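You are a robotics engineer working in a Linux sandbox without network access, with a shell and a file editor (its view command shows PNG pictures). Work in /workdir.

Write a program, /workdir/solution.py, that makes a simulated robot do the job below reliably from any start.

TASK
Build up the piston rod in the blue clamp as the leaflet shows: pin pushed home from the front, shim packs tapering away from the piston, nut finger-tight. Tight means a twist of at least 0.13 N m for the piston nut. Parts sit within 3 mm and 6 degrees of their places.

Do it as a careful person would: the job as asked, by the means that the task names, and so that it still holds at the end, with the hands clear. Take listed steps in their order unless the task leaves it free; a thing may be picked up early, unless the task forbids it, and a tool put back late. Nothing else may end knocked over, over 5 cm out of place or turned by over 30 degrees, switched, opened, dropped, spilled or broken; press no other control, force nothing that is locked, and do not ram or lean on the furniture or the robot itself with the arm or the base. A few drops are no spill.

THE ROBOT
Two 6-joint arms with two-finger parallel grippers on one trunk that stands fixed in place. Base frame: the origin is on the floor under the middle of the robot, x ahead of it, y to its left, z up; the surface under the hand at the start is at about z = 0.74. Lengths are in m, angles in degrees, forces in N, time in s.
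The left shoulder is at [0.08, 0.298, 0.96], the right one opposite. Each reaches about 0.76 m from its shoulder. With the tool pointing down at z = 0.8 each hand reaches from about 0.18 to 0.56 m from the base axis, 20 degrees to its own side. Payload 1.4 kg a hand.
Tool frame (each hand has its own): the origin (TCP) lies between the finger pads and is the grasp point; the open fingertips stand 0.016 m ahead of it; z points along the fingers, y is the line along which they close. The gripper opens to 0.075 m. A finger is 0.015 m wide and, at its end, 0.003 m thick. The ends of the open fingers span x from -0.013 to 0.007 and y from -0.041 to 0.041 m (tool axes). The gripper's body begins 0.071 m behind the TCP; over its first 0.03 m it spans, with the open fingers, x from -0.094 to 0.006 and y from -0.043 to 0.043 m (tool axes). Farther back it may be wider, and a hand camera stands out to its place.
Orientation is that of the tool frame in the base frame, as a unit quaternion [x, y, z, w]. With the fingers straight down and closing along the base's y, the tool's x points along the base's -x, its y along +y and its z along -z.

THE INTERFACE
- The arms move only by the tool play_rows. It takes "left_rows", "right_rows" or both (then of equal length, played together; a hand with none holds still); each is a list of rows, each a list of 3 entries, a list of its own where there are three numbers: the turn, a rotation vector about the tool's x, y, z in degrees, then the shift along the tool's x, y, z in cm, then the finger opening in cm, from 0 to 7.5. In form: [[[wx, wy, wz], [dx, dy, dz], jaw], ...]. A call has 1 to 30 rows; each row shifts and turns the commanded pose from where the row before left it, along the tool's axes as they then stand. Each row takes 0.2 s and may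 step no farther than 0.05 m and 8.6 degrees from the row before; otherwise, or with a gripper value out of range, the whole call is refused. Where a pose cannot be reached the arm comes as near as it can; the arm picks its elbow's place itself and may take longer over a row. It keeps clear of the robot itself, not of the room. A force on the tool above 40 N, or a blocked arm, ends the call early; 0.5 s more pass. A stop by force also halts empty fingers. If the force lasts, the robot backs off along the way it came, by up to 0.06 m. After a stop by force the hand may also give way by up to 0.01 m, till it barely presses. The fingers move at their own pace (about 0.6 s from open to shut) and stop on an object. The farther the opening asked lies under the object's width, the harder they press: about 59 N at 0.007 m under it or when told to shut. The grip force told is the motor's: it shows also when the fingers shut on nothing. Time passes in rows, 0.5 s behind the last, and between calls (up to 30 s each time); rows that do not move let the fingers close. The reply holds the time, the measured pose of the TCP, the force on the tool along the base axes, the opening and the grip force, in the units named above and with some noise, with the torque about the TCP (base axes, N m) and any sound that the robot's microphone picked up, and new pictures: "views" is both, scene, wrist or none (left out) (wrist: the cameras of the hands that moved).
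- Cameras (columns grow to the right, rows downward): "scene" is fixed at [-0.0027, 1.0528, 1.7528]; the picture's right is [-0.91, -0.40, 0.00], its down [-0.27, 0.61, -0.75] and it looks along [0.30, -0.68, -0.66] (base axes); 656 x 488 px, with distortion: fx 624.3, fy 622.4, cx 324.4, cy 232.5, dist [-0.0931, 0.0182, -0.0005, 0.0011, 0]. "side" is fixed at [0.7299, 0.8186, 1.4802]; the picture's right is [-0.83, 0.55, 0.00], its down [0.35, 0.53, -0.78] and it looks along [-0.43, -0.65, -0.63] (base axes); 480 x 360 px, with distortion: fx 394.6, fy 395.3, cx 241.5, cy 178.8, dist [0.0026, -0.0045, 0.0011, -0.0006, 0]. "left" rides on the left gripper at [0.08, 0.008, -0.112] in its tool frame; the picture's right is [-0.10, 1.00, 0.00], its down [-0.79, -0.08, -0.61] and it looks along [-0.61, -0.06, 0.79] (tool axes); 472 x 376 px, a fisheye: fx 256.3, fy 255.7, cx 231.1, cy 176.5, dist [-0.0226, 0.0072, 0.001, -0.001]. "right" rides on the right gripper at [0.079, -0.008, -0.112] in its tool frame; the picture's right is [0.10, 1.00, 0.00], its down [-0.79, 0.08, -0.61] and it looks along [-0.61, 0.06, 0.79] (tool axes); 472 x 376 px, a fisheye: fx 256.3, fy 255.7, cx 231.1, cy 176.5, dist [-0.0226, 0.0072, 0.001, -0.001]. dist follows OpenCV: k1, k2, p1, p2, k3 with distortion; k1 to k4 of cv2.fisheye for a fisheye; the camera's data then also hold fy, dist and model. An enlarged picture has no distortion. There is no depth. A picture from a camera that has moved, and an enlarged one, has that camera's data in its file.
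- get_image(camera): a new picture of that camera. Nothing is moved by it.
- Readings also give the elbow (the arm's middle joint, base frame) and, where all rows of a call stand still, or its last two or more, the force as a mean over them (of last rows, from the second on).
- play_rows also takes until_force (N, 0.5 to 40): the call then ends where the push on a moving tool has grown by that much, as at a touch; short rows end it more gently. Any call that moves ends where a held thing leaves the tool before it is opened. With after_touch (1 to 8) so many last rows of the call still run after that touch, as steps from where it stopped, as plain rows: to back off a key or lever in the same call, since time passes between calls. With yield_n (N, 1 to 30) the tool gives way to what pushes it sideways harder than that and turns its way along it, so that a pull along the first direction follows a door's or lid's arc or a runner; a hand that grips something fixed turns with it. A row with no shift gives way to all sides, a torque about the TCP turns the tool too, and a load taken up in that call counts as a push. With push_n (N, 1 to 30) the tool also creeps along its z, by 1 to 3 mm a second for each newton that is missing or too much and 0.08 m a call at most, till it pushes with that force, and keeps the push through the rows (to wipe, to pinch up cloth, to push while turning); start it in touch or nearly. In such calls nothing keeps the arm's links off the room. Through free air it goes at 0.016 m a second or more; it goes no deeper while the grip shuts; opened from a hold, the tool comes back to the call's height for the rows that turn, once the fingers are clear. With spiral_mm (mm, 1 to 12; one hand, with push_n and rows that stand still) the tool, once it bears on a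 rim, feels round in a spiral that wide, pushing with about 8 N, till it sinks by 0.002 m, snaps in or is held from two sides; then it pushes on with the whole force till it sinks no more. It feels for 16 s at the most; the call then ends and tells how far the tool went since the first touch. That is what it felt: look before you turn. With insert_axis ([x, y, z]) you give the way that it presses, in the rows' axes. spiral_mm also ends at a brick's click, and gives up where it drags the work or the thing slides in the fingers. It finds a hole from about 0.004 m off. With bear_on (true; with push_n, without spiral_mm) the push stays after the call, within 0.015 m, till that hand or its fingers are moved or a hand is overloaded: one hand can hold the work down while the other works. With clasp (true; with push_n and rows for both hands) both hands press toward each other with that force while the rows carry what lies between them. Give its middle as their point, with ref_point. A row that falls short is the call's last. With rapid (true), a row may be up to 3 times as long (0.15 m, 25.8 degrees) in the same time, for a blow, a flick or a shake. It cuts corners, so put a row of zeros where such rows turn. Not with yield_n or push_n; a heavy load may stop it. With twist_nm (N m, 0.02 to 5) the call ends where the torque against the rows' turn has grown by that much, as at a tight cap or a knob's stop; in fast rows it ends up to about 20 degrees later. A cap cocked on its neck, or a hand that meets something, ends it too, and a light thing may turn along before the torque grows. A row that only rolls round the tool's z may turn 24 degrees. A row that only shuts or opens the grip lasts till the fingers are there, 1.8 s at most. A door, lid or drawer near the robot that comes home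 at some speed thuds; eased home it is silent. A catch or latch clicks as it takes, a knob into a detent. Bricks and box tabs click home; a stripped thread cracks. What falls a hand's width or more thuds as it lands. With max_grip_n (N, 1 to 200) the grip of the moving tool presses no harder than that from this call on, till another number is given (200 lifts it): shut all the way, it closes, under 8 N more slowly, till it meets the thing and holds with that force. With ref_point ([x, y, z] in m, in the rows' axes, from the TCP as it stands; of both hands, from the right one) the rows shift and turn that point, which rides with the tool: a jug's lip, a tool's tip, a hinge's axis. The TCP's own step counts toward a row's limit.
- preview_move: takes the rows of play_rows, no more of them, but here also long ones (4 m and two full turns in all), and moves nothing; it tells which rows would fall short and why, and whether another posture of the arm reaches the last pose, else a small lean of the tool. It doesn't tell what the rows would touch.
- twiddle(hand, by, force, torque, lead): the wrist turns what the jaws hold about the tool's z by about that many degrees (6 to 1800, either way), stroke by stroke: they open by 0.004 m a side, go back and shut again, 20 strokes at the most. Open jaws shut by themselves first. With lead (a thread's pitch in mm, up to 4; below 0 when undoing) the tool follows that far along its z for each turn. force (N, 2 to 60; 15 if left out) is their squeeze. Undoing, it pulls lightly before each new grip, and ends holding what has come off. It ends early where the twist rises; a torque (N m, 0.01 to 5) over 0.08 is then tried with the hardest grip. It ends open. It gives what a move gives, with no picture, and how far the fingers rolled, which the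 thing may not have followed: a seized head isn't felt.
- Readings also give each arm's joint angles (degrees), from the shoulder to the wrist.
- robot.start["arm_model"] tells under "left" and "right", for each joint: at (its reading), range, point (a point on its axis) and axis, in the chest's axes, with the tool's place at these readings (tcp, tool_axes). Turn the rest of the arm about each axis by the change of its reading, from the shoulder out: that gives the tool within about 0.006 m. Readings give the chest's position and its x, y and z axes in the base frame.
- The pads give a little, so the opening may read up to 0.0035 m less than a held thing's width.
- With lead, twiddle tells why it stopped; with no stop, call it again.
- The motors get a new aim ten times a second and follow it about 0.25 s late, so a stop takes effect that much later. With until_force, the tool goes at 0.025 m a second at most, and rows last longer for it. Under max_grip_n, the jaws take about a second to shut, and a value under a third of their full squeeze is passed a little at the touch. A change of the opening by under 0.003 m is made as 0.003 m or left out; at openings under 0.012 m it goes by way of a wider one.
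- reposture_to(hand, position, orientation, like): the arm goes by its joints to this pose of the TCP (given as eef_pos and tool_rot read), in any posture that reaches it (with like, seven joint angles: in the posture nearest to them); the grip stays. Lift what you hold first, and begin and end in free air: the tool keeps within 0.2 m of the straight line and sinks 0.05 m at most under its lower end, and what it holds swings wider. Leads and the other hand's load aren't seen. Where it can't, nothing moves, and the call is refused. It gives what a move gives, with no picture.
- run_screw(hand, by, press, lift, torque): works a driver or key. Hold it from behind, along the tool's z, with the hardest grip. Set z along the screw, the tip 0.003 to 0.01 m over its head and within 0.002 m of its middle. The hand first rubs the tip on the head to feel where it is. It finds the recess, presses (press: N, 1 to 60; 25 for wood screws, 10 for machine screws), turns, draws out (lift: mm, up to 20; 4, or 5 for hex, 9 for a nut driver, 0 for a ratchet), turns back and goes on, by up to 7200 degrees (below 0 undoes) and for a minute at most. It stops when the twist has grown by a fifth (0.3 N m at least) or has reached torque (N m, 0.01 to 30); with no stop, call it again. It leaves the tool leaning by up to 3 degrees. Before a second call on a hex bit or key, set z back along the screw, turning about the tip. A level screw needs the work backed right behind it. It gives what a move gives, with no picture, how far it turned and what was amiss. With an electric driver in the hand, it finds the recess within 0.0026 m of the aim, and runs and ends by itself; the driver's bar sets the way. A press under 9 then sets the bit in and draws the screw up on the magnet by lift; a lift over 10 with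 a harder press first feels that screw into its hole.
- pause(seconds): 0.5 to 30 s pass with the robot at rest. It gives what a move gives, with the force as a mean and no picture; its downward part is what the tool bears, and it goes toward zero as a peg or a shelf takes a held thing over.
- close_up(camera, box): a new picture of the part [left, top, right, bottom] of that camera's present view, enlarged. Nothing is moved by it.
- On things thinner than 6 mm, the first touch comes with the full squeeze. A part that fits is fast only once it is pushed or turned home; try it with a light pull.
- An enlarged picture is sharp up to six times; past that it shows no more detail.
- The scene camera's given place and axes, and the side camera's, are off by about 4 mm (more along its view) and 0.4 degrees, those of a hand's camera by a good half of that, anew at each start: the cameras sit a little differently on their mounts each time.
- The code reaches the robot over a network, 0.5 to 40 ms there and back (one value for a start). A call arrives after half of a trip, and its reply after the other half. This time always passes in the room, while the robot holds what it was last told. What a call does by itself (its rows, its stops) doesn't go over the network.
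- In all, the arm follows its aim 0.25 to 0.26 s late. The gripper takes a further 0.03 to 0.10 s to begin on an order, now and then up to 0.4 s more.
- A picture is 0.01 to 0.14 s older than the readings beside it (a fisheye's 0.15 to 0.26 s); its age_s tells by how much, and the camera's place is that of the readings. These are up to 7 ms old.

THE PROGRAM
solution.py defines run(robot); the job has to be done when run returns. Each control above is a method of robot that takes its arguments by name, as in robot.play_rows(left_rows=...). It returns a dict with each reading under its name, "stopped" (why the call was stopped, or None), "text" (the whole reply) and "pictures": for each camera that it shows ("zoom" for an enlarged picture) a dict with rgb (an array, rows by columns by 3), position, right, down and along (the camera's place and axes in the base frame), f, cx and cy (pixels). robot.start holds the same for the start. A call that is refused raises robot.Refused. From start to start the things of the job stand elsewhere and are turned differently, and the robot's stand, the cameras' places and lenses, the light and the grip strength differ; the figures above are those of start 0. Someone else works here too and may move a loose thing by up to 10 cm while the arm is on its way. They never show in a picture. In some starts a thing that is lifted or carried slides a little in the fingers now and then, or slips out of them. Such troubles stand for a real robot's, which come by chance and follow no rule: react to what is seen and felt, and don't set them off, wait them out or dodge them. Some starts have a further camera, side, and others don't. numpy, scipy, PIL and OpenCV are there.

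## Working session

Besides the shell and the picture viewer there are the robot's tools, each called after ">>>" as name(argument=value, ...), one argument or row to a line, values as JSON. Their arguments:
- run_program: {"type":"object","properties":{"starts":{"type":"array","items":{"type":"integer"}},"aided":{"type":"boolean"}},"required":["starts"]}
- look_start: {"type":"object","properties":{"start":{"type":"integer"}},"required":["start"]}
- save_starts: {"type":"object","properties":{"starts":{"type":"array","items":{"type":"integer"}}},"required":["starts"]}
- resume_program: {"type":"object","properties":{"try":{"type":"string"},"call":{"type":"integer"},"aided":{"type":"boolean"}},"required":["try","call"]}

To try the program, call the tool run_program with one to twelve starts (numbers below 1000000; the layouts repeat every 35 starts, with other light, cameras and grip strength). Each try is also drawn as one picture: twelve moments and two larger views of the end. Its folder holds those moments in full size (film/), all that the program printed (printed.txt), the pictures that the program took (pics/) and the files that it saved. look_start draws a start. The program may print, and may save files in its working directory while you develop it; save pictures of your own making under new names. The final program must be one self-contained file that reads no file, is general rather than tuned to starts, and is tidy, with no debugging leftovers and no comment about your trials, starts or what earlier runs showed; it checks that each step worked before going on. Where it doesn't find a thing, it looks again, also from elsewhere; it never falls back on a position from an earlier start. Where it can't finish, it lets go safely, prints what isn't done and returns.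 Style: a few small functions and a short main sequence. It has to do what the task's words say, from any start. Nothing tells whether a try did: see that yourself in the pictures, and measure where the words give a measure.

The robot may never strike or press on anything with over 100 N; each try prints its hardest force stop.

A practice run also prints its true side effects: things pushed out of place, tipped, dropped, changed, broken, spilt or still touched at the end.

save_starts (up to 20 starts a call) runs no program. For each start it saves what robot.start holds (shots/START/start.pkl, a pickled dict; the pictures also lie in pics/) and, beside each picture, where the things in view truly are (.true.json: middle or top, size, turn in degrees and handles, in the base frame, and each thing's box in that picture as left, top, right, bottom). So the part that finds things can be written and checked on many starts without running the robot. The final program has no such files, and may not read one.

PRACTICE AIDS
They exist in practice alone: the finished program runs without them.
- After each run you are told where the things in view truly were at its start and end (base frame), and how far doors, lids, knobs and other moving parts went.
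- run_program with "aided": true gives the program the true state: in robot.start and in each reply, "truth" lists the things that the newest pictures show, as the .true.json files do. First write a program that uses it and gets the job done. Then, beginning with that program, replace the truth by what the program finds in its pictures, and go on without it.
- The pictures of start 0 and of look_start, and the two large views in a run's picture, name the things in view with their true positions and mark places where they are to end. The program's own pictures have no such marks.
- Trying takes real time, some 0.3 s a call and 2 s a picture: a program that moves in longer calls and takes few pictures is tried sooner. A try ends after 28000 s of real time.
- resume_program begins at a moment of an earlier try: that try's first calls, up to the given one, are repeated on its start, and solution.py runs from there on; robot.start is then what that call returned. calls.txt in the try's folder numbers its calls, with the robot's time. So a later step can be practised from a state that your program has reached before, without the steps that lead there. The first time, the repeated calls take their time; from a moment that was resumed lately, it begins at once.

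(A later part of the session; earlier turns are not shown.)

```bash
cd /workdir/dev/src; cat e_parts.py f_find.py
```

```text
# ------------------------------------------------------------------- parts

PEG, SOFT = TABLE + 0.022, 8


class Part:
    """A thing to be fitted. Sizes are given in mm; pose is where it was last seen, astray tells that it may have
    fallen, and placed that it was let go on its way in. It goes along way, by depth from its first touch, to its
    home, which is reckoned from the rod's tip or from the clamp. It can rest with its axis at the given tilts."""

    ringed, on_rod, spins, all_spins, rolls, symmetries = True, True, (0,), (0,), (0,), None
    leans, way, axis, sunk = (45, 40, 50, 35, 52, 30, 56, 25, 20), -UP, UP, 0.006
    floors = (TABLE + 0.003, PEG - 0.004, TABLE + BLOCK[2])

    def __init__(self, name, diameter, height, bore, colour, rest=TABLE, squeeze=25, pieces=None, rims=None, under=None):
        self.name, self.colour, self.rest, self.squeeze = name, colour, rest, squeeze
        self.pose, self.astray, self.placed, self.on_stand, self.recess = None, False, False, rest > TABLE, 0
        self.radius, self.width, self.height = diameter / 2000, diameter / 1000, height / 1000
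        self.pieces = pieces or [puck(diameter, 0, height)]
        self.rims = rims or [(diameter, height - 0.6), (diameter - 1.2, height), (bore, height)]
        self.sided, self.under = bool(under), under or [(d, height - z) for d, z in self.rims]
        self.face = np.array([d for d, z in self.rims if z > height - 0.3]) / 2000
        self.crown, self.core = UP * self.height, UP * min(self.height / 2, 0.0125)
        self.middle = self.bulk = self.crown / 2
        self.tilts = (0, 20, 45, 70, 90) + (110, 135, 160, 180) * self.sided

    def shape(self, eye):
        return np.vstack([silhouette(self.pieces, eye), near_arcs(self.rims if eye[2] > 0 else self.under, eye)])

    def resting(self, eye):
        return self.shape(eye)

    def fitted(self, eye):
        outline = self.shape(eye)
        return outline[outline[:, 2] > self.recess - 0.0002]

    def squeezed(self, width):
        """Its shape between the fingers."""
        squash = np.tile([1, min(1, (width + 0.0006) / self.width) if self.squeeze <= SOFT else 1, 1], 2)
        return lambda eye: self.shape(eye / squash[:3]) * squash

    def off_colour(self, view, pose):
        return unlikeness(view.colours(pose(circle(self.crown, self.face.mean())[:, :3])).mean(0), self.colour)

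    def corners(self, pose=None):
        return (pose or self.pose)(np.vstack(self.pieces))

    def laid(self, spot, R):
        """Its pose when it rests, turned by R, with its middle over a spot."""
        return Pose(level(spot - R @ self.middle, spot[2] - self.corners(Pose(R=R))[:, 2].min()), R)

    def righted(self, pose):
        """The same placement, told the right way up if both sides are alike."""
        return pose @ Pose(self.crown, turn(EX * 180)) if self.ringed and not self.sided and pose.R[2, 2] < 0 else pose

    @property
    def span(self):
        return norm(self.corners(Pose(-self.bulk)), axis=1).max()

    @property
    def erect(self):
        return abs(elevation(self.pose.R @ self.axis)) > 60

    @property
    def ready(self):
        """Whether it lies so that it can go straight to its place."""
        return elevation(self.pose.R[:, 2]) > 82

    @property
    def thin(self):
        """Whether the fingertips have to touch what it lies on."""
        return not self.on_stand and self.height < 0.0075 and self.erect

    @property
    def hold(self):
        """The point that is taken between the pads."""
        core = self.pose(self.core)
        return level(core, max(core[2], self.corners()[:, 2].min() + (0.003 if self.on_stand else 0.0095)))

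    def headings(self, outward):
        """The headings at which the fingers close across it."""
        return outward + np.arange(-130, 131, 10) if self.erect else bearing(self.pose.R @ self.axis) + np.array([0, 180])

    def awkwardness(self, axis, outward):
        """How much is left to do when it is set down with its axis so."""
        if not self.sided:
            return 90 - abs(elevation(axis))
        return min(90 - elevation(axis), 40 + abs(elevation(axis)) + angle_gap(bearing(-axis), outward) / 8)

    def stages(self, tool, held):
        """The stretches of its way, each from an edge on which it may catch, as far as the hand can go along."""
        c, s, hold = -tool.R[2, 2], -tool.R[2, 0], held.inv(GRASP)[2]
        room = min((0.0815 - 0.005 * s) / c, 0.096 * s + 0.0815 * c - 0.004) - 0.009 + hold
        end = min(self.depth - max(0.0115 - hold, 0.003), room)
        return [(0, 0.008), (TIP - SHOULDER, end)] if end > TIP - SHOULDER else [(0, end)]

    def solid(self):
        corners = self.corners()
        middle = (corners.min(0) + corners.max(0)) / 2
        return Solid(Pose(middle), corners[:, 2].max(), norm((corners - middle)[:, :2], axis=1).max())

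    def stand(self):
        """What it is kept on."""
        return [Solid(self.pose, PEG + 0.005, 0.008)]


class Spring(Part):
    spins = all_spins = range(0, 360, 30)
    rolls = (0, 90)
    turns = np.linspace(-2.35, 2.35, 140)
    path = np.c_[9.76 * np.cos(2 * np.pi * turns), 9.76 * np.sin(2 * np.pi * turns),
                 np.interp(turns, [-2.35, -1.47, 1.47, 2.35], [1.3, 2.85, 27.15, 28.7])] / 1000

    def shape(self, eye):
        return wire(self.path, 0.00174, eye)


class Nut(Part):
    spins, all_spins = range(-20, 31, 10), range(0, 60, 10)
    home, depth, seat = Pose(UP * -0.005), 0.005, Pose(UP * -0.012)

    def __init__(self):
        super().__init__("nut", 19.6, 9, (), (160, 140, 72), pieces=[puck(19.6, 0, 9, 0.9, 6)], rims=[(17, 9), (10, 9)])
        self.width = 0.017

    def shape(self, eye):
        if eye[2] < self.middle[2]:
            return self.shape(eye * [1, 1, -1] + self.crown) * [1, 1, -1, 1, 1, -1] + np.r_[self.crown, 0, 0, 0]
        corners = circle(np.zeros(3), 0.001, 6)[:, :2]
        flanks = prism(9.8 * corners, 0.00085, 0.00815, eye, 9)
        flanks = flanks[(flanks[:, 2] < 0.008) | (flanks[:, :2] @ eye[:2] > 0)]
        return np.vstack([flanks, polygon(8.83 * corners, 0.009, 8), polygon(6.08 * corners, 0.009, 5)])

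    def headings(self, outward):
        return bearing(self.pose.R[:, 0]) + np.arange(-150, 151, 60) if self.erect else super().headings(outward)

    def stages(self, tool, held):
        return [(0, self.depth)]


class Rod(Part):
    ringed, on_rod, spins, symmetries, sunk = False, False, (-6, -3, 0, 3, 6), (0, 180), 0.02
    home, depth, ready, thin = Pose(UP * (BLOCK[2] - POCKET_DEPTH)), POCKET_DEPTH, True, False
    shape = staticmethod(eye_shape)

    def __init__(self):
        pieces = [turned(*[(20 if z < 40 else 14, z) for z in range(0, 205, 12)], sides=8)]
        super().__init__("rod", 14, 204, 0, (175, 185, 202), TABLE + 0.01, squeeze=200, pieces=pieces)
        self.middle, self.bulk, self.core = UP * 0.025, UP * 0.02, UP * 0.066
        self.tilts, self.rolls, self.floors = (90,), (0, 90), (TABLE + 0.005,)

    @property
    def leans(self):
        return (57, 55, 60) if self.erect else (-33, -30, -27)

    def resting(self, eye):
        return stand_shape(eye) if self.on_stand else eye_shape(eye, 0.13)

    def fitted(self, eye):
        outline = eye_shape(eye)
        return outline[outline[:, 2] > POCKET_DEPTH + 0.001]

    def off_colour(self, view, pose):
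        return 0

    def awkwardness(self, axis, outward):
        return 3 * abs(elevation(axis)) + abs(angle_gap(bearing(axis), outward) - 95) / 4

    def stages(self, tool, held):
        return [(0, self.depth + 0.001)]

    def stand(self):
        return []


class Pin(Part):
    ringed, on_rod, spins, all_spins, symmetries = False, False, (-6, -3, 0, 3, 6), range(-180, 180, 8), (0,)
    leans, way, axis = (38, 42, 22, 19, 17), EX, EX
    home, depth, socket = Pose([-BLOCK[0], 0, PIN_HEIGHT]), PIN_LENGTH, Pose([0.009, 0.1, -0.022])
    shape = staticmethod(pin_shape)

    def __init__(self):
        super().__init__("pin", 22, 22, 0, (175, 55, 55), TABLE + 0.032, squeeze=200, pieces=PIN, rims=[(1, 22), (16, 22)])
        self.crown, self.middle, self.core = np.array([-0.015, 0, 0.009]), EX * 0.005, np.array([-0.023, 0, 0.003])
        self.bulk, self.tilts, self.floors = EX * -0.015, (5, 25, -20, -90), self.floors[:2]

    @property
    def ready(self):
        return abs(elevation(self.pose.R[:, 0])) < 15

    def fitted(self, eye):
        outline = pin_shape(eye)
        return outline[outline[:, 0] < 0]

    def awkwardness(self, axis, outward):
        return 2 * abs(elevation(axis)) + angle_gap(bearing(axis), outward) / 4

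    def stages(self, tool, held):
        return [(0, min(self.depth + 0.001, 0.081 - (tool.R @ [-0.096, 0, -0.0815])[0]))]

    def stand(self):
        return [Solid(self.pose @ Pose([0.009, 0.05, 0]), TABLE + 0.011, half=(0.05, 0.1)),
                Solid(self.pose @ self.socket, TABLE + 0.028, half=(0.015, 0.017)),
                Solid(self.pose @ Pose(EX * 0.005), TABLE + 0.026, half=(0.022, 0.012))]


def shims(name, diameter, colour):
    return Part(name, diameter, 2, (), colour, PEG, pieces=[puck(diameter, 0, 1.75, 0)], rims=[(diameter, 1.75), (9.9, 1.75)])


def rings():
    """What goes on the rod, in the leaflet's order."""
    black, blue, silver = (46, 49, 54), (50, 82, 175), (175, 185, 202)
    return [Part("bump washer", 38, 3, 15.9, black, PEG),
            Part("bump rubber", 36, 30, (), (205, 178, 118), squeeze=SOFT,
                 rims=[(36, 11.4), (31.3, 12), (23, 30), (15.8, 30)], under=[(34.8, 0), (15.8, 0)],
                 pieces=[puck(36, 0, 11.9), turned((31.3, 12), (24.1, 29.4), (22.9, 30))]),
            Part("end cover", 46, 12, 15.9, (178, 64, 64), under=[(41.8, 0), (15.9, 0)],
                 pieces=[turned((41.8, 0), (43, 0.6), (46, 11.4), (44.8, 12))]),
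            Part("seal head", 40, 22, (), silver, rims=[(28.6, 22), (38.8, 22), (40, 11.45), (40.7, 8.1)],
                 under=[(15.9, 0), (38.8, 0), (40, 11.45), (40.7, 8.1)], pieces=[puck(40, 0, 22), puck(40.7, 8.1, 11.4, 0.1)]),
            Part("rod seal", 26, 9, 16.5, (90, 125, 116), squeeze=SOFT),
            Part("seal keeper", 32, 3, 15.9, (182, 110, 67), PEG),
            Spring("spring", 23, 30, 16, (70, 95, 155), squeeze=15),
            Part("spring collar", 28, 9, 15.9, (222, 225, 230)),
            Part("stop plate", 30, 4, 11.3, (160, 146, 86), PEG),
            shims("small blue shims", 23, blue),
            shims("large blue shims", 35, blue),
            Part("piston", 40, 14, (), (90, 94, 102), rims=[(11.5, 14), (38.8, 14), (40.3, 3.1), (40.3, 11.1)]),
            shims("large silver shims", 35, silver),
            shims("medium silver shims", 28, silver),
            shims("small silver shims", 21, silver),
            Part("nut washer", 19, 4, 11, black, PEG)]


def stacked(parts):
    """Gives the rings their homes. The seal sits in a recess, and the stop plate on the rod's shoulder."""
    top = SEAT
    for part in parts:
        part.recess = 0.004 * (part.name == "rod seal")
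        top = SHOULDER if part.name == "stop plate" else top - part.recess
        part.home, part.depth, top = Pose(UP * (top - TIP)), TIP - top, top + part.height
    return parts


# ----------------------------------------------------------------- finding

TILE, CELL = 0.16, 0.0012
LEAFLET = np.array([[x, y, z] for x, z in ((0.008, 0), (0.2, 0), (0.13, 0.25)) for y in (-0.205, 0.205)])


def leaflet_solid(foot):
    return Solid(foot @ Pose(EX * 0.11), 1.05, half=(0.11, 0.213))


def overhead(view, z):
    """A view laid flat on a level plane: the points, their colours and whether they are seen."""
    points = sheet(level(view.target - TILE, z), level(view.target + TILE, z), CELL)
    pixels = view.project(points)
    return points, sample(view.soft, pixels), cv2.erode(sample(view.clear, pixels), np.ones((15, 15))) > 0


def peaks(score, least):
    return (score == cv2.dilate(score, np.ones((21, 21)))) & (score > least)


def likely_spots(view, part):
    """The spots in a view that look like the top of a part that lies as it was laid out, with their likelihoods."""
    points, soft, seen = overhead(view, part.rest + part.crown[2])
    slant, (y, x) = slants(soft, 0.6), np.mgrid[-21:22, -21:22] * CELL + 1e-9
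    r = np.hypot(x, y)
    rims = sum(np.exp(-((r - radius) / CELL) ** 2) for radius in part.face)
    face = abs(r - part.face.mean()) < np.ptp(part.face) * 0.4
    if part.ringed:
        edges = sum(cv2.filter2D(slant[..., k], -1, rims * way / r ** 2 / rims.sum()) for k, way in enumerate((x * x - y * y, 2 * x * y)))
    else:
        around = abs(r - 0.023) < 0.002
        edges = 0.8 - cv2.filter2D(1.0 * (unlikeness(soft ** 2 - 4, part.colour) < 2), -1, around / around.sum())
    score = edges - 0.12 * unlikeness(cv2.filter2D(soft ** 2 - 4, -1, face / face.sum()), part.colour) - 9.0 * ~seen
    best = peaks(score, 0.25)
    return [(likelihood, level(spot, part.rest), view) for likelihood, spot in zip(score[best], points[best])]


def sightings_of(views, part, possible):
    """Tries a part's outline at the likeliest of the possible spots. Gives rows of score, part and pose."""
    tried, doubt = [], 0.002 + 0.5 * norm(part.crown[:2])
    for likelihood, spot, view in sorted((spot for view in views for spot in likely_spots(view, part)), key=lambda row: -row[0]):
        if len(tried) < 9 and sum(norm(spot - other) < 0.03 for other in tried) < 2 and possible(part, spot):
            tried.append(spot)
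            pose, share = locate(view, part.resting, Pose(spot), [0.7, 0.7, 8, doubt, doubt, 0.003], part.all_spins)
            stayed = bool(part.pose) and norm(pose.p - part.pose.p) < 0.012
            yield share + 0.5 * likelihood - 0.1 * part.off_colour(view, pose) + 0.1 * (stayed + (part.rest == PEG)), part, pose


def find_parts(views, parts, possible):
    """The poses of those parts that the views show lying as they were laid out."""
    places, best = [], {}
    for score, part, pose in sorted((row for part in parts for row in sightings_of(views, part, possible)), key=lambda row: -row[0]):
        place = next((k for k, p in enumerate(places) if norm((pose.p - p)[:2]) < 0.025), len(places))
        places += [pose.p] * (place == len(places))
        best.setdefault((parts.index(part), place), (score, Pose(level(pose.p, part.rest), pose.R)))
        #~ DEBUG.append((part.name,score,pose))
    gains = np.zeros((len(parts), len(places)))
    for cell, (score, _) in best.items():
        gains[cell] = max(score - 0.75, 0)
    return {parts[i]: best[i, k][1] for i, k in zip(*linear_sum_assignment(-gains)) if gains[i, k] > 0}


def find_leaflet(views, clamp):
    """The pose of the middle of the leaflet's foot, behind the clamp. Its paper is redder than the table."""
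    grid = sheet(clamp.p + [0.03, -0.51, 0], clamp.p + [0.39, 0.51, 0], 0.003)
    seen, colours = np.array([view.inside(view.project(grid)) for view in views]), np.array([view.colours(grid) for view in views])
    redness = (np.log((colours[..., 0] + 10) / (colours[..., 1] + 10)).clip(-0.2, 0.05) * seen).sum(0) / seen.sum(0).clip(1)
    patch, rated = sheet([-0.06, -0.255, 0], [0.06, 0.255, 0], 0.003), []
    for R in (turn(UP * angle) for angle in np.arange(-15, 16, 1.5)):
        gap = leaflet_solid(Pose(R=R)).distance(patch.reshape(-1, 3)).reshape(patch.shape[:2])
        inside, outside = (gap < 0) & (gap > -0.025), (gap > 0) & (gap < 0.025)
        score = cv2.filter2D(redness, -1, inside / inside.sum() - outside / outside.sum())
        rated.append((score.max(), Pose(grid[np.unravel_index(score.argmax(), score.shape)], R)))
    #~ log('leaflet',max(r[0] for r in rated),fmt(clamp.inv@max(rated,key=lambda row:row[0])[1]))
    return max(rated, key=lambda row: row[0])[1]


def odd_spots(view, earlier, part):
    """The spots where something of a part's colour stands out, above all if an earlier view does not show it.
    Gives rows of weight, spot and the place that it was seen from."""
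    (points, now, seen), (_, then, _) = overhead(view, TABLE + 0.01), overhead(earlier, TABLE + 0.01)
    then, play = then * np.median((now / then)[seen], 0), np.ones((7, 7))
    plain = cv2.medianBlur((now * 15).astype(np.uint8), 51) / 15
    odd, new = (np.clip(norm(now - usual, axis=2) - 0.3, 0, 1)
                for usual in (plain, np.clip(now, cv2.erode(then, play), cv2.dilate(then, play))))
    alike = np.exp(-(unlikeness(now ** 2 - 4, part.colour) / 3) ** 2)
    score = cv2.GaussianBlur(odd * (0.1 + new) * alike * seen, (0, 0), max(part.radius, 0.012) / CELL / 1.5)
    best = peaks(score, 0.02)
    return [(weight, spot, view.pose.p) for weight, spot in zip(score[best], points[best])]


def crossing(views, points):
    """Where the lines of sight to these points, one for each view, come together."""
    rays = [unit(point - view.pose.p) for view, point in zip(views, points)]
    across = [np.eye(3) - 0.98 * np.outer(ray, ray) for ray in rays]
    return np.linalg.solve(sum(across), sum(a @ point for a, point in zip(across, points)))


def recognise(views, part, spot, eye):
    """How a part rests, in any way, near the line from eye through spot. Gives a score and the pose."""
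    def placed(R, floor):
        height = part.laid(UP * floor, R)(part.bulk)[2]
        return Pose(spot + (eye - spot) * (height - spot[2]) / (eye[2] - spot[2]) - R @ part.bulk, R)

    found, step = [], min(15, 0.25 / min(part.span, 0.085))
    for view, tilt, spin, half in itertools.product(views, part.tilts, part.rolls, (0, 180)):
        headings, sway = (np.arange(half, half + 180, step), 10) if tilt % 180 else ([half], 1)
        tries = [placed(turn(UP * heading) @ turn(EY * tilt) @ turn(part.axis * spin), floor)
                 for heading in headings for floor in part.floors]
        pose = fit(view, part.resting, search(view, part.resting, tries, 0.015), [sway, sway, 10] + [0.008] * 3, 9)[0]
        pose, share = locate(view, part.resting, pose, [sway / 2, sway / 2, 5] + [0.002] * 3, part.all_spins if part.ringed else (0,))
        fits = [(pose, share) if other is view or share < 0.4 else locate(other, part.resting, pose, [1] * 3 + [0.005] * 3) for other in views]
        score = np.mean([share for _, share in fits]) - 0.07 * part.off_colour(view, pose) + 0.04 * (sway == 1)
        middle = crossing(views, [pose(part.bulk) for pose, _ in fits])
        pose += middle - pose(part.bulk)
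        found.append((score, part.righted(pose + UP * max(TABLE - part.corners(pose)[:, 2].min(), 0))))
        #~ DEBUG.append((tilt,spin,half,np.round([s for _,s in fits],2),found[-1]))
    return max(found, key=lambda row: row[0], default=(0, None))
```

```bash
cd /workdir/dev/src; cat g_bench.py k_main.py j_nut.py
```

```text
# ------------------------------------------------------------------- bench

class Bench:
    """What is known of the table: the clamp, the loose parts and what is built up."""

    def __init__(self, robot):
        self.arms = [Arm(robot, "left", 1), Arm(robot, "right", -1)]
        self.rod, self.pin, self.nut = Rod(), Pin(), Nut()
        self.loose = [self.rod, self.pin, *stacked(rings()), self.nut]
        self.clamp, self.leaflet, self.stack = rough_clamp(robot.start["pictures"]), None, []
        self.stands, self.marks, self.first_views, self.blanks, self.snags = {}, {}, {}, [], []

    @property
    def plate(self):
        return Solid(self.clamp, TABLE + 0.0105, half=(0.05, 0.07))

    def surroundings(self, but=None):
        """The solids beside the work."""
        bolts = [Solid(self.clamp @ Pose(level(bolt, 0)), TABLE + 0.016, 0.0075) for bolt in oblong(0.039, 0.059)]
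        parts = [part.solid() for part in self.loose if part.pose and part is not but]
        leaflet = leaflet_solid(self.leaflet or self.clamp + EX * 0.1)
        return [self.plate, leaflet] + bolts + self.snags + sum(self.stands.values(), parts)

    def solids(self, but=None):
        return self.surroundings(but) + self.stack + [Solid(self.clamp, TABLE + BLOCK[2], half=BLOCK[:2])]

    def travel(self, arm, goal):
        for other in self.arms:
            if other is not arm:
                other.park(self.solids())
        arm.travel(goal, self.solids(arm.part))

    def park(self):
        for arm in self.arms:
            arm.park(self.solids())

    def tiles(self, shift):
        """Pictures from above of all the table."""
        for arm, rows in zip(self.arms, ((0.52, 0.3, 0.08), (-0.1, -0.32))):
            arm.jaw = OPEN
            for target in [np.array([x, y, TABLE]) + shift for k, y in enumerate(rows) for x in (0.31, 0.5, 0.68)[::(-1) ** k]]:
                for q in itertools.islice(viewpoints(arm, target), 4):
                    try:
                        arm.travel(arm.pose_at(q), [UNKNOWN] + self.stack[:1])
                    except Trouble:
                        continue
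                    #~ TAG[0]='tile'
                    view = arm.look(target, TILE, True)
                    view.hide(self.clamp(turned((46, 60), (40, 237), sides=8)) if self.stack else [])
                    view.target = target
                    self.first_views.setdefault(tuple(target), view)
                    yield view
                    break
            arm.park([UNKNOWN] + self.stack[:1])

    def close_looks(self, point, half):
        """Enlarged pictures of a point from near by, each from another direction."""
        sights, solids = [], self.solids()
        for distance, lean, aside, arm in itertools.product((0.24, 0.32, 0.42), (35, 20, 5, -10), (0, 25, -25, 50, -50, 75, -75), self.arms):
            R = attitude(bearing(point - arm.root) + aside, lean)
            gaze = R @ GAZE
            tool, ray = Pose(point - distance * gaze - R @ arm.mount.p, R), point - np.outer(np.arange(0.06, distance, 0.01), gaze)
            if (all(gaze @ other < 0.88 for other in sights) and all(solid.distance(ray).min() > 0.015 for solid in solids + TRUNK)
                    and merit(arm, [tool], solids, OPEN, 0.015) > 0):
                sights.append(gaze)
                arm.jaw = OPEN
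                self.travel(arm, tool)
                #~ TAG[0]='near';log('  look',arm.name,distance,lean,aside)
                yield arm.look(point, half, True)

    def seek(self, part, views):
        """The pose of a part that may have fallen anywhere, or None. Spots known to be blank are tried last."""
        spots = sorted((row for view in views for row in odd_spots(view, self.first_views[tuple(view.target)], part)),
                       key=lambda row: -row[0] * 0.5 ** sum(norm((row[1] - blank)[:2]) < 0.018 for blank in self.blanks))
        if part.pose and part is not self.rod:
            spots.insert(1, (0, part.pose(part.bulk), part.pose.p + UP))
        others = [other.pose(other.bulk) for other in self.loose if other.pose and other is not part]
        best, tried, part.on_stand = (0.55, None), [], False
        for weight, spot, eye in spots:
            if best[0] < 0.72 and len(tried) < 6 and all(norm((spot - other)[:2]) > 0.016 for other in tried + others):
                tried.append(spot)
                looks = list(itertools.islice(self.close_looks(spot, min(0.04 + part.span, 0.1)), 2))
                score, pose = recognise(looks, part, spot, eye)
                #~ log(' seek w %.2f'%weight,spot,len(looks),'score %.2f'%score,pose and (pose(part.middle),'tilt %.0f'%(90-elevation(pose.R@part.axis))),now())
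                if score > best[0] and all(norm((pose(part.bulk) - other)[:2]) > 0.006 for other in others):
                    best = score, pose
        self.blanks += tried
        return best[1]

    def identify(self, views):
        """Notes where the undisturbed parts lie. Those missed at first are sought again where no other one is."""
        def possible(part, spot):
            taken = [pose.p for other, pose in found.items() if other is not part]
            taken += [peg for other, peg in pegs.items() if other not in self.loose]
            return (self.plate.distance(level(spot, TABLE)[None]) > 0.005 and all(norm((spot - p)[:2]) > 0.02 for p in taken)
                    and (part.rest != PEG or len(pegs) < 4 or norm(spot - np.median(list(pegs.values()), 0)) < 0.14))

        found, pegs = {}, {part: stand[0].pose.p for part, stand in self.stands.items() if stand and stand[0].top > PEG}
        for _ in range(2):
            sought = [part for part in self.loose if part is not self.rod and not part.astray and part not in found]
            found |= find_parts(views, sought, possible)
            pegs |= {part: pose.p for part, pose in found.items() if part.rest == PEG}
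            found = {part: pose for part, pose in found.items() if possible(part, pose.p)}
        #~ log('survey',now(),'missing',[p.name for p in sought if p not in found],{p.name:(P.p.round(3).tolist()) for p,P in found.items() if p.pose and norm(p.pose.p-P.p)>.008})
        for part in self.loose:
            if part in found or (part in sought and part is self.loose[0]):
                part.pose = found.get(part)
        self.note_stands()

    def survey(self):
        """Finds the loose parts, looking again from elsewhere while some are missing."""
        self.park()
        views, first = [], self.loose[0]
        for again, shift in enumerate(([0, 0, 0], [-0.07, 0.09, 0])):
            views += self.tiles(shift)
            self.leaflet = self.leaflet or find_leaflet(views, self.clamp)
            for view in views:
                view.hide(self.leaflet(LEAFLET))
            self.identify(views)
            if first.astray or (again and not first.pose and first is not self.rod):
                first.pose = self.seek(first, views)
                first.astray |= bool(first.pose)
                first.on_stand = any(norm((first.pose or self.clamp).p - stand.pose.p) < 0.009 for stand in self.stands.get(first, ()))
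                self.park()
            if first is self.rod and not (first.astray and first.pose) and self.pin.pose:
                first.pose, first.on_stand, first.astray = self.pin.pose @ self.pin.socket, True, False
            if all(part.pose for part in (self.loose if first is self.rod else [first])):
                break

    def note_stands(self):
        self.stands.update({part: part.stand() for part in self.loose if part.pose and part.on_stand})
        pegs = [stand[0].pose.p[:2] for stand in self.stands.values() if stand and stand[0].top > PEG]
        if len(pegs) > 2:
            middle, size, angle = cv2.minAreaRect(np.float32(pegs))
            self.stands["board"] = [Solid(Pose(level(middle, 0), turn(UP * angle)), TABLE + 0.01, half=np.array(size) / 2 + 0.037)]

    def free_spot(self, arms, part):
        """A roomy place on the table, handy for some arms, at which to set a part down."""
        x, y, _ = self.clamp.p
        spots = lattice([max(x - 0.15, 0.3), y - 0.42, TABLE], [x + 0.06, y + 0.44, TABLE], 0.02)
        room = np.min([solid.distance(spots) for solid in self.solids(part)], 0)
        effort = np.max([abs(norm((spots - arm.root)[:, :2], axis=1) - 0.36) for arm in arms], 0)
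        return spots[np.argmax(np.minimum(room, 0.08 + part.height / 2) - 0.3 * effort - 0.06 * norm(spots - part.pose.p, axis=1))]

    def neighbours(self, part):
        """The other parts that lie on the table close beside one."""
        return [other for other in self.loose if other is not part and other.pose and not other.on_stand
                and other.solid().distance(part.corners()).min() < 0.025]

    def mark(self, arm, part, count=1):
        """What a part's home is reckoned from, by this arm's last sightings of it."""
        seen = self.marks.get((arm, part.on_rod))
        if seen:
            return Pose(np.median(seen[-count:], 0), self.clamp.R)
        return self.clamp @ self.rod.home @ Pose(UP * TIP) if part.on_rod else self.clamp

    def landmark(self, arm, part):
        """The same, as the arm's camera sees it now. The farther off it seems, the better it has to be seen."""
        seen, guess = self.marks.setdefault((arm, part.on_rod), []), self.mark(arm, part, 7)
        doubt = 0.002 if part.on_rod and len(seen) > 2 else 0.004
        point, half, shape = ((UP * -0.026, 0.032, tip_shape(TIP - max(part.depth, 0.012))) if part.on_rod
                              else ([-0.011, 0, 0.045], 0.06, clamp_shape))
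        #~ TAG[0]=part.name.replace(' ','')+'_mark'
        view = arm.look(guess(point), half, True)
        pose, share = locate(view, shape, guess, [0.7, 0.7, 1, doubt, doubt, 0.002])
        #~ log(' mark',fmt(guess.inv@pose),round(share,2),'' if share>=0.45+0.12*norm(pose.p-guess.p)/doubt else 'REJECT')
        if share < 0.45 + 0.12 * norm(pose.p - guess.p) / doubt:
            return guess
        seen.append(pose.p)
        return pose

    def note_fitted(self, part):
        home, top = self.clamp @ self.rod.home, TABLE + self.rod.home.p[2] + TIP
        self.stack.append(Solid(home, top, 0.007) if part is self.rod else
                          Solid(home @ Pose(EX * -0.037), TABLE + 0.057, half=(0.015, 0.011)) if part is self.pin else
                          Solid(home, top - part.depth + part.height, part.radius))
        self.loose.remove(part)
        self.snags.clear()


# -------------------------------------------------------------------- main

def build(bench):
    bench.arms[1].park([UNKNOWN])
    bench.clamp = measure_arms(bench.arms, bench.clamp)
    bench.survey()
    for part in list(bench.loose):
        #~ if skip(bench,part):continue
        install(bench, part)
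        #~ stash(bench,part.name.replace(' ',''))
    screw_nut_down(bench)
    if not pin_goes_home(bench):
        raise Trouble("the pin is not home")


def run(robot):
    #~ robot=Spy(robot)
    bench = Bench(robot)
    for step in (build, let_go, Bench.park):
        try:
            step(bench)
        except (Trouble, robot.Refused) as trouble:
            print("Not done:", trouble, "| still loose:", ", ".join(part.name for part in bench.loose) or "nothing")
    #~ log('END',now())
# --------------------------------------------------------------------- nut

PITCH, WIDE, SNUG = 0.00125, 0.036, 0.014
TIGHT, FIRM = 0.27, 0.38  # N m as read, which includes the joints' friction


class Spanner:
    """Turns the nut on the rod by strokes of a leaning hand about the rod's axis."""

    def __init__(self, bench):
        self.bench, self.nut = bench, bench.nut
        for self.sweep, spare, self.lean, self.arm, aside in itertools.product(
                (120, 60), (10, 6, 3), (45, 50, 55, 60), bench.arms, (0, -4, 4)):
            tip = bench.mark(self.arm, self.nut).p
            self.middle = bearing(tip - self.arm.root) + aside
            if all(reachable(self.arm.posture(hand_at(tip, self.middle + self.sweep * side, self.lean)), spare)
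                   for side in (-0.5, 0, 0.5)):
                return
        raise Trouble("the nut is out of reach")

    def approach(self, first):
        """Looks at the nut and sets the open fingers at its flats, heading at first or up to 60 degrees on.
        Gives the point between them and how far the nut stands above its seat."""
        arm, nut = self.arm, self.nut
        seat, arm.jaw = self.bench.mark(arm, nut) @ nut.seat, WIDE
        self.bench.travel(arm, hand_at(seat(UP * 0.038), first - 30, self.lean))
        #~ TAG[0]='nut_on'
        view = arm.look(seat(UP * 0.008), 0.026, True)
        pose, share = locate(view, nut.shape, seat + UP * 0.003, [1, 1, 8, 0.003, 0.003, 0.003], nut.all_spins)
        #~ log(' nut',fmt(seat.inv@pose),round(share,2),now())
        if share < 0.45:
            raise Trouble("the nut is not seen on the rod")
        centre, heading = pose.p + UP * 0.0102, first - (first - bearing(pose.R[:, 0]) - 30) % 60
        arm.settle(hand_at(centre + UP * 0.012, heading, self.lean), 0.003)
        arm.settle(hand_at(centre, heading, self.lean), 0.0008)
        return centre, pose.p[2] - seat.p[2]

    def run_down(self):
        """Spins the nut on with a light grip till it resists."""
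        arm, first, last = self.arm, self.middle + self.sweep / 2, self.middle - self.sweep / 2
        centre, height = self.approach(first)
        trim, lowest = arm.aim.p - arm.read.p, centre[2] - max(height, 0)
        for _ in range(int(2500 / self.sweep)):
            centre[2] = max(centre[2] - PITCH * self.sweep / 360, lowest)
            arm.jaw = SNUG
            stopped = arm.swing(centre + trim, self.lean, last, 15, twist_nm=0.12)
            #~ show(arm,' stroke %s %.2f'%(stopped and stopped[:60],self.twist()),hand_at(centre,last,self.lean))
            if stopped or arm.width > self.nut.width + 0.0006:
                break
            arm.jaw = WIDE
            arm.swing(centre + trim, self.lean, first)
            miss = centre - arm.tool(GRASP)
            #~ show(arm,' back',hand_at(centre,first,self.lean))
            trim += 0.6 * miss
            if norm(miss) > 0.0025:
                arm.settle(hand_at(centre, first, self.lean), 0.0012)
        self.let_go()

    def twist(self):
        arm = self.arm
        return (arm.torque - np.cross(arm.tool.R @ GRASP, arm.force))[2]

    def tighten(self):
        """Turns the nut in small steps with a hard grip. Tells whether it is tight on its seat."""
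        arm, twist = self.arm, 0
        centre, height = self.approach(self.middle + 45)
        arm.grip(0)
        trim, heading = arm.aim.p - arm.read.p, bearing(arm.tool.R[:, 2])
        end = max(heading - 50, self.middle - 50)
        while heading > end and twist < FIRM and abs(arm.width - self.nut.width) < 0.0018:
            heading -= 4 if twist < 0.1 else 2
            arm.swing(centre + trim, self.lean, heading)
            twist = max(twist, self.twist())
            #~ log('  tight h %.1f lag %.1f'%(heading,bearing(arm.tool.R[:,2])-heading),'twist %.2f'%self.twist(),arm.torque[2],arm.force,arm.width)
        self.let_go()
        return twist >= TIGHT and height < 0.004

    def let_go(self):
        self.arm.grip(WIDE)
        self.arm.shift(UP * 0.028)


def screw_nut_down(bench):
    spanner = Spanner(bench)
    #~ log('spanner',spanner.arm.name,spanner.sweep,spanner.lean,now())
    for _ in range(4):
        spanner.run_down()
        if spanner.tighten():
            return
    raise Trouble("the nut is not tight")
```

```bash
cd /workdir/dev/src; cat h_take.py i_fit.py
```

```text
# ------------------------------------------------------------------ taking

SIGHT = np.linspace([0.08, 0, -0.112], GRASP, 16)[1:-3]
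LEANS = (-35, -25, -15, 0, 15, 30, 45, 49, 52, 57)
SKID = 0.003  # how far leaning fingertips slide on as they are pressed on the table


def opening(part):
    return min(OPEN, 2 * part.radius + (0.012 if part.astray else 0.018))


def merit(arm, tools, solids, jaw, least=0.005, elbow=BENT):
    """How well the hand can stand in all these poses: the room it has, less for a twisted wrist or a stretched arm."""
    postures = [arm.posture(tool) for tool in tools]
    if not all(reachable(q, 2.5, elbow) for q in postures):
        return -np.inf
    room = min(arm.clearance(q, solids, jaw, SIGHT) for q in postures)
    strain = 1.5e-4 * abs(postures[0][4:]).max() + 6e-4 * max(BENT - postures[0][2], 0)
    return max(min(room, 0.02) + 0.02 - strain, 1e-4) if room > least else -np.inf


def obstacles(bench, part):
    """The solids round a part, without the one that it lies on."""
    hold = part.hold
    return [solid for solid in bench.solids(part)
            if solid.top > hold[2] + 0.012 or solid.distance(level(hold, 0)[None]) > -0.002]


def grips(bench, arm, part, lean, **limits):
    """The hand's poses for taking a part at a lean, with their merits."""
    hold, solids = part.hold, obstacles(bench, part)
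    tools = [hand_at(hold, heading, lean) for heading in part.headings(bearing(hold - arm.root))]
    rated = [(merit(arm, [tool, tool + UP * 0.04], solids, opening(part), **limits), tool) for tool in tools]
    return [pair for pair in rated if pair[0] > 0 and not (part.thin and lean < 0)]


def plan_fit(bench, part):
    """The arm, and its poses for taking a part and for holding it at the start of its way in; or None."""
    best, around, stops = (0, None), bench.surroundings(part), [part.way * -0.02, part.way * min(part.depth, 0.09)]
    for (rank, lean), arm in itertools.product(enumerate(part.leans if part.ready else ()), bench.arms):
        if best[0] > 0.08 - 0.003 * rank:
            break
        goal, takes = bench.mark(arm, part) @ part.home + part.way * -part.depth, grips(bench, arm, part, lean)
        if part.on_rod:
            target = goal.p + UP * (part.hold - part.pose.p)[2]
            pairs = [(take, hand_at(target, bearing(target - arm.root) + aside, lean))
                     for take in sorted(takes, key=lambda take: take[0])[-1:] for aside in range(-60, 61, 15)]
        else:
            pairs = [(take, goal @ Pose(R=turn(UP * spin)) @ part.pose.inv @ take[1]) for take in takes for spin in part.symmetries]
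        for (ease, take), put in pairs:
            score = ease + merit(arm, [put + way for way in stops], around, opening(part), 0.002) - 0.003 * rank
            if score > best[0] and elevation(put.R[:, 0]) < 0:
                best = score, (arm, take, put)
    return best[1]


def moves(bench, part, arm, fitter):
    """The ways in which an arm can set a part down for the arm that is to fit it: rows of score, arm and its two poses."""
    spot = bench.free_spot([arm, fitter], part)
    outward, axis, solids = bearing(spot - fitter.root), part.pose.R @ part.axis, bench.solids(part)
    puts = [hand_at(spot + UP * 0.012, heading, lean) for heading in range(-180, 180, 15) for lean in LEANS]
    puts = [(merit(arm, [put, put + UP * 0.04], solids, opening(part)), put) for put in puts]
    takes = [take for lean in LEANS for take in grips(bench, arm, part, lean, least=-0.002, elbow=STRETCHED)]
    return [(1000 * (a + b) - part.awkwardness(put.R @ take.R.T @ axis, outward), arm, take, Pose(spot, put.R))
            for a, take in takes for b, put in puts if b > 0]


def plan_move(bench, part):
    """The arm, and its poses for taking a part and for setting it down where it is easier to fit; or None."""
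    plans, pose = [], part.pose
    for arms in itertools.product(bench.arms, repeat=2):
        for score, arm, take, put in sorted(moves(bench, part, *arms), key=lambda move: move[0])[-1:]:
            landing = part.laid(put.p, put.R @ take.R.T @ pose.R)
            part.pose = toppled(part, landing)
            plans.append((bool(plan_fit(bench, part)), score, (arm, take, landing @ pose.inv @ take)))
            part.pose = pose
    return max(plans, key=lambda plan: plan[:2])[2] if plans else None


def toppled(part, pose):
    """How a part comes to rest on the table when it is let go in a pose."""
    axis = pose.R @ part.axis
    rise = 90 * np.round(elevation(axis) / 90) if part.sided or not part.on_rod else 90 * np.sign(axis[2])
    R = turn(unit(np.cross(axis, UP) + 1e-9) * (rise - elevation(axis))) @ pose.R
    return part.righted(part.laid(level(pose(part.middle), TABLE), R))


def sight(arm, part, doubt):
    """Looks whether a part lies where it is thought to, and notes its exact pose."""
    #~ TAG[0]=part.name.replace(' ','')+'_sight'
    view = arm.look(part.pose(part.middle), max(part.radius, 0.02) + 3 * doubt + 0.003)
    spread = [5, 5, 8] + [doubt] * 3 if part.astray else [0.7, 0.7, 8, doubt, doubt, min(doubt, 0.003)]
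    pose, share = locate(view, part.resting, part.pose, spread, part.spins)
    #~ log(' sight',fmt(part.pose.inv@pose),round(share,2),'col %.1f'%part.off_colour(view,pose))
    seen = share - 0.04 * part.off_colour(view, pose) > 0.5
    if seen:
        part.pose = pose
    return seen


def pinch(bench, arm, part, over_part):
    """Lowers the open fingers round a part and shuts them. Tells whether they hold it.
    If something stops the hand on its way down, the fingertips' places are avoided from then on."""
    for trim, doubt in zip(UP * [[0], [-0.002], [0.002]], (0.0012, 0.004, 0.004)):
        arm.settle(over_part() + trim, 0.001)
        sight(arm, part, doubt)
        if not arm.settle(over_part() + trim, 0.0007):
            tips = arm.tool([[0.002, side * arm.width / 2, 0.016] for side in (1, -1)])
            bench.snags += [Solid(Pose(tip), tip[2], 0.005) for tip in tips]
            #~ show(arm,' SNAG',over_part())
            return False
        if part.thin:
            arm.slide(over_part() + UP * -0.014, -UP, 0.010, press=0.007)
        arm.grip(0, part.squeeze)
        #~ show(arm,' grip',over_part())
        give = 0.007 if part.squeeze <= SOFT else 0.00155 if part.thin else 0.003
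        if part.width - give < arm.width < 2 * part.radius + 0.001:
            return True
        arm.grip(opening(part))
        arm.shift(arm.read.p - arm.aim.p)
    return False


def draw_out(arm):
    """Lifts the rod till its foot is seen to be clear of its socket, since it may slide in the fingers."""
    for _ in range(4):
        look_in_hand(arm)
        short = arm.part.pose.p[2] + 0.03 - (arm.tool @ arm.held).p[2]
        #~ log(' draw short %.1f'%(short*1e3))
        if short < 0:
            return
        arm.glide(arm.tool + UP * (short + 0.008), 0.005)
    raise Trouble("it does not come out of its socket")


def take(bench, arm, part, tool):
    """Takes a part and lifts it, with the hand leaning and heading about as in tool."""
    def over_part():
        turns = (part.headings(heading) - heading + 180) % 360 - 180
        aside = min(turns, key=abs)
        R = turn(UP * aside * (abs(aside) < 35)) @ tool.R
        return Pose(part.hold - R @ GRASP - level(R[:, 2], 0) * SKID * part.thin, R)

    heading, arm.jaw = bearing(tool.R[:, 1]) - 90, opening(part)
    if len(part.spins) == 1 and part.ready:
        part.pose = part.pose @ Pose(R=turn(UP * (heading - bearing(part.pose.R[:, 0]))))
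    standing = part is bench.rod and part.erect
    back = level(tool.R[:, 2], 0) * -0.035 if standing else UP * 0.04
    bench.travel(arm, tool + back)
    if not sight(arm, part, 0.006):
        raise Trouble("it is no longer where it was")
    arm.settle(over_part() + back / 3, 0.002)
    if not pinch(bench, arm, part, over_part):
        part.astray = True
        arm.shift(arm.read.p - arm.aim.p + back)
        raise Trouble("the grip missed it")
    bench.blanks.append(part.pose(part.bulk))
    held = arm.tool.inv @ part.pose
    arm.part, arm.held, part.placed = part, held + EY * -held(part.core)[1], False
    #~ lifting(arm)
    arm.glide(arm.tool + UP * part.sunk, 0.005)
    arm.shift(UP * 0.03)
    if standing:
        draw_out(arm)


def set_down(bench, arm, tool):
    """Lowers what is held to where it lies when the hand is at tool, and lets go."""
    part = arm.part
    bench.travel(arm, tool + UP * 0.04)
    arm.settle(tool + UP * (part.sunk + 0.004), 0.001)
    arm.slide(tool + UP * -0.004, -UP, 0.004, (0.003, 0.005) * part.on_stand)
    #~ show(arm,' down',tool)
    arm.release(opening(part))
    arm.shift(UP * 0.04) if part is not bench.rod else arm.back_off()


def plan_drag(bench, part):
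    """The arm, its pose with a corner of the shut fingertips on top of a part, and the way to pull."""
    top, solids = level(part.pose(part.bulk), part.corners()[:, 2].max() + 0.003), obstacles(bench, part)
    tracks = [level(top, TABLE) + np.outer([0.4, 0.7, 1], turn(UP * heading) @ EX * 0.08) for heading in range(0, 360, 20)]
    ways = [level(track[2] - top, 0) for track in tracks if track[2, 0] > bench.clamp.p[0] - 0.19
            and all(solid.distance(track).min() > part.radius + 0.003 for solid in solids)]
    for beyond, lean, arm, roll, aside in itertools.product(
            (0.3, -0.6), (20, 35, 45, 50, 54, 58, 62, 67), bench.arms, (50, -50, 90, -90), (0, 40, -40)):
        R = attitude(bearing(top - arm.root) + aside, lean) @ turn(UP * roll)
        tool = Pose(top + unit(level(R[:, 2], 0)) * beyond * part.radius - R @ [0.004, 0, 0.016], R)
        if merit(arm, [tool, tool + UP * 0.04], solids, 0.001, 0.002, STRETCHED) > 0:
            for way in sorted(ways, key=lambda way: abs(norm((top + way - arm.root)[:2]) - 0.36))[:5]:
                if merit(arm, [tool + way / 2, tool + way], solids, 0.001, 0.002, STRETCHED) > 0:
                    return arm, tool, way
    raise Trouble("it lies out of reach")


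def drag(bench, part):
    """Draws a part elsewhere that cannot be taken where it lies."""
    arm, tool, way = plan_drag(bench, part)
    #~ log(' drag',arm.name,'lean %.0f'%(90+elevation(tool.R[:,2])),arm.posture(tool).round(),tool.p,way)
    arm.jaw, before = 0, part.pose.p
    bench.travel(arm, tool + UP * 0.04)
    if not sight(arm, part, 0.006):
        raise Trouble("it is no longer where it was")
    tool += part.pose.p - before
    arm.settle(tool + UP * 0.006, 0.0015)
    arm.slide(tool + UP * -0.01, -UP, 0.015, press=0.013)
    #~ show(arm,' pressed',tool)
    arm.shift(way, pace=0.006)
    #~ show(arm,' dragged',tool+way)
    arm.shift(UP * 0.05 - way / 3)
    before, part.astray = part.pose, True
    for share in (0.8, 0.4, 0):
        part.pose = before + way * share
        if sight(arm, part, 0.009):
            break


def relocate(bench, part):
    """Sets a part down where it is easier to fit. Tells whether there was a way to do so."""
    plan = plan_move(bench, part)
    if plan:
        arm, tool, put = plan
        #~ log(' move',part.name,arm.name,'lean %.0f %.0f'%(-elevation(tool.R[:,0]),-elevation(put.R[:,0])),arm.posture(tool).round(),arm.posture(put).round(),tool.p,put.p)
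        take(bench, arm, part, tool)
        landing = put @ arm.held
        part.on_stand, part.astray = False, True
        part.pose = part.laid(level(landing(part.middle), TABLE), landing.R)
        set_down(bench, arm, part.pose @ arm.held.inv)
        part.pose = toppled(part, part.pose)
    return bool(plan)


def fetch(bench, part):
    """Takes a part so that it can be fitted; where needed, it or a neighbour in the way is moved first.
    Gives the arm, and its pose at the start of the part's way in."""
    for _ in range(6):
        plan = plan_fit(bench, part)
        if plan:
            arm, tool, put = plan
            #~ log(' plan',arm.name,'lean %.0f %.0f'%(-elevation(tool.R[:,0]),-elevation(put.R[:,0])),arm.posture(tool).round(),arm.posture(put).round(),tool.p,put.p)
            take(bench, arm, part, tool)
            return arm, put
        if not any(relocate(bench, other) for other in [part] + bench.neighbours(part)):
            drag(bench, part)
    raise Trouble("it could not be brought to hand")


def look_in_hand(arm):
    """Notes how the part sits in the hand now, since it may have slid; a long one may have slid far."""
    def beside_pads(eye):
        outline = part.squeezed(arm.width)(eye)
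        x, y, z = (held(outline[:, :3]) - GRASP).T
        return outline[(abs(y) < arm.width / 2 - 0.0002) | (np.hypot(x, z) > 0.025)]

    part, found, aside = arm.part, [], 0.002 if arm.part.ringed else 0.004
    for held in [arm.held @ Pose(UP * -slid) for slid in np.arange(0, part.height / 3, 0.016)]:
        #~ TAG[0]=part.name.replace(' ','')+'_hand'
        view = arm.look((arm.tool @ held)(part.middle), max(part.radius, 0.015, min(part.height, 0.044) / 2) + 0.008)
        pose, share = locate(view, beside_pads, arm.tool @ held, [1.5, 1.5, 3, 0.0012, 0.0012, 0.0012])
        if share < 0.75:
            wide = locate(view, beside_pads, arm.tool @ held, [3, 3, 3, aside, aside, 0.004], range(-20, 21, 5), held.R[1])
            #~ log(' narrow',fmt(held.inv@arm.tool.inv@pose),round(share,2),'wide',fmt(held.inv@arm.tool.inv@wide[0]),round(wide[1],2))
            pose, share = wide if wide[1] > share + 0.12 else (pose, share)
        #~ log(' in hand',fmt(arm.held.inv@arm.tool.inv@pose),round(share,2))
        found.append((share, arm.tool.inv @ pose))
        if share > 0.6:
            break
    share, held = max(found, key=lambda row: row[0])
    if share < 0.4:
        raise Trouble("it sits askew in the fingers")
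    arm.held = held


def let_go(bench):
    """Puts whatever is held back where it was taken from."""
    for arm in bench.arms:
        if arm.part:
            set_down(bench, arm, arm.part.pose @ arm.held.inv)
# ----------------------------------------------------------------- fitting

ATTEMPTS = 10


def enter(arm, mouth, way):
    """Moves what is held along a way that begins at an edge, feeling about if it catches there.
    mouth is the hand's pose at that edge. Tells whether it got to the end."""
    axis = unit(way)
    if not arm.settle(mouth + axis * -0.007, 0.001):
        return False
    arm.glide(mouth + axis * -0.0015, 0.003)
    #~ show(arm,' hover',mouth)
    left = arm.slide(mouth + way, axis, 0.006 + 0.006 * abs(axis[0]), (0.003, 0.004, 0.0055))
    #~ show(arm,' slid left %.1f'%(left*1e3),mouth)
    return left < 0.002 + 0.1 * norm(way)


def line_up(bench, arm):
    """Looks at the part in the hand and at where it goes. Gives the hand's pose for their first touch."""
    part = arm.part
    look_in_hand(arm)
    goal = bench.landmark(arm, part) @ part.home @ Pose(part.way * -part.depth)
    if part.on_rod:
        goal = Pose(goal.p, turn(UP * bearing((arm.tool @ arm.held).R[:, 0])))
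    return goal @ arm.held.inv


def insert(bench, arm):
    """Brings the part in the hand as far along its way as the hand can go. The camera judges its distance
    least well, so the last tries are made nearer and farther."""
    part = arm.part
    way = bench.clamp.R @ part.way
    for farther in (0, 0, 0.005, -0.005):
        arm.settle(line_up(bench, arm) + way * -0.010, 0.0015)
        mouth = line_up(bench, arm) + unit(level(arm.tool.R[:, 2], 0)) * farther
        if all(enter(arm, mouth + way * start, way * (end - start)) for start, end in part.stages(mouth, arm.held)):
            return
        arm.glide(arm.tool + way * ((mouth.p - arm.tool.p) @ way - 0.015), 0.01)
    raise Trouble("it caught on its way in")


def shortfall(bench, arm, part, expected=(0,), least=0.55):
    """How far a part is seen to stand short of its home; infinite if it is not seen there."""
    home = (bench.mark(arm, part) if part.on_rod else bench.landmark(arm, part)) @ part.home
    spread = [1, 1, 3, 0.002, 0.002, 0.002] if part.on_rod else [0.5] * 3 + list(0.0004 + 0.003 * abs(part.way))
    #~ TAG[0]=part.name.replace(' ','')+'_seat'
    view = arm.look(home(part.middle - 0.03 * EX * part.way), 0.032 + 0.01 * part.way[0], True)
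    pose, share = max((locate(view, part.fitted, home @ Pose(part.way * -gap), spread, part.spins) for gap in expected),
                      key=lambda found: found[1])
    #~ log(' seat',fmt(home.inv@pose),round(share,2))
    return -home.inv(pose.p) @ part.way if share > least else np.inf


def inspect(bench, part, **options):
    """The same, seen from a better place."""
    point = (bench.mark(None, part) @ part.home)(part.middle - 0.03 * EX * part.way)
    for lean, arm, aside in itertools.product((45, 35, 55), sorted(bench.arms, key=lambda arm: norm(point - arm.root)), (0, 25, -25)):
        heading, arm.jaw = bearing(point - arm.root) + aside, OPEN
        tool = hand_at(point + turn(UP * heading) @ [-0.06, 0, 0.05], heading, lean)
        if merit(arm, [tool], bench.solids(), OPEN) > 0:
            bench.travel(arm, tool)
            return shortfall(bench, arm, part, **options)
    return np.inf


def push_pin(bench, gap):
    """Pushes on the pin's knob with the tips of the shut fingers."""
    for heading, lean, arm in itertools.product((0, 30, 50, 65), (40, 30), sorted(bench.arms, key=lambda arm: norm(bench.clamp.p - arm.root))):
        home = bench.mark(arm, bench.pin) @ bench.pin.home
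        axis, R = home.R[:, 0], home.R @ turn(EY * -15) @ attitude(-heading * arm.side, lean)
        end = Pose(home(EX * -KNOB) - R @ [-0.002, 0, 0.015], R)
        start = end + axis * -(gap + 0.01)
        if merit(arm, [start, start + UP * 0.03, end], bench.surroundings() + bench.stack[:1], 0.001) > 0:
            #~ log(' push',arm.name,heading,lean,arm.posture(start).round())
            arm.jaw = 0
            bench.travel(arm, start + UP * 0.03)
            arm.settle(start, 0.001)
            left = arm.slide(end + axis * 0.002, axis, 0.018)
            #~ show(arm,' pushed left %.1f'%(left*1e3),end)
            return arm.shift(axis * -0.02 + UP * 0.03)


def pin_goes_home(bench):
    """Checks the pin and pushes it while it stands out. Tells whether it is home."""
    for _ in range(4):
        gap = inspect(bench, bench.pin, expected=np.arange(0, 0.04, 0.009))
        #~ log('pin gap %.1f'%(gap*1e3),now())
        if not 0.0012 < gap < PIN_LENGTH:
            break
        push_pin(bench, gap)
    return gap < 0.0025


def is_fitted(bench, part):
    """Whether a part is seen at its home. A fainter sign will do if it was put there and is found nowhere else."""
    least = 0.48 if part.placed and not part.pose else 0.55
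    return pin_goes_home(bench) if part is bench.pin else abs(inspect(bench, part, least=least)) < 0.005


def hover_rod(bench, arm, tool):
    """Brings the rod high over the clamp, with the hand about as in tool, and looks how it sits in the fingers.
    Gives the hand's pose with the rod's foot a little above the pocket."""
    rod, flip = bench.rod, Pose(R=turn(UP * 180))
    goal = bench.mark(arm, rod) @ rod.home + UP * (rod.depth + 0.02)
    if (tool @ arm.held).R[:, 0] @ goal.R[:, 0] < 0:
        arm.held, rod.pose = arm.held @ flip, rod.pose @ flip
    bench.travel(arm, goal @ arm.held.inv + UP * 0.045)
    look_in_hand(arm)
    return goal @ arm.held.inv


def fit_part(bench, part):
    """Takes a part to its place and lets go. Tells whether it is seen to sit there."""
    arm, put = fetch(bench, part)
    #~ trial(bench,arm,put)
    bench.travel(arm, hover_rod(bench, arm, put) if part is bench.rod else put + part.way * -0.016 + UP * 0.004)
    insert(bench, arm)
    arm.release(opening(part))
    part.astray = part.placed = True
    seated = part is not bench.pin and abs(shortfall(bench, arm, part)) < 0.004
    arm.back_off()
    return seated or is_fitted(bench, part)


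def install(bench, part):
    """Fits a part; where that fails, looks for it anew and starts over."""
    for attempt in range(ATTEMPTS):
        #~ log('==',part.name,attempt,now())
        try:
            if attempt:
                let_go(bench)
                part.astray |= attempt > 1 and part is not bench.pin
                bench.survey()
            if fit_part(bench, part) if part.pose else is_fitted(bench, part):
                return bench.note_fitted(part)
            why = "it does not sit right" if part.pose else "it was not found"
        except Trouble as trouble:
            why = trouble
        #~ log('TROUBLE',why,now())
    raise Trouble("%s: %s" % (part.name, why))
```

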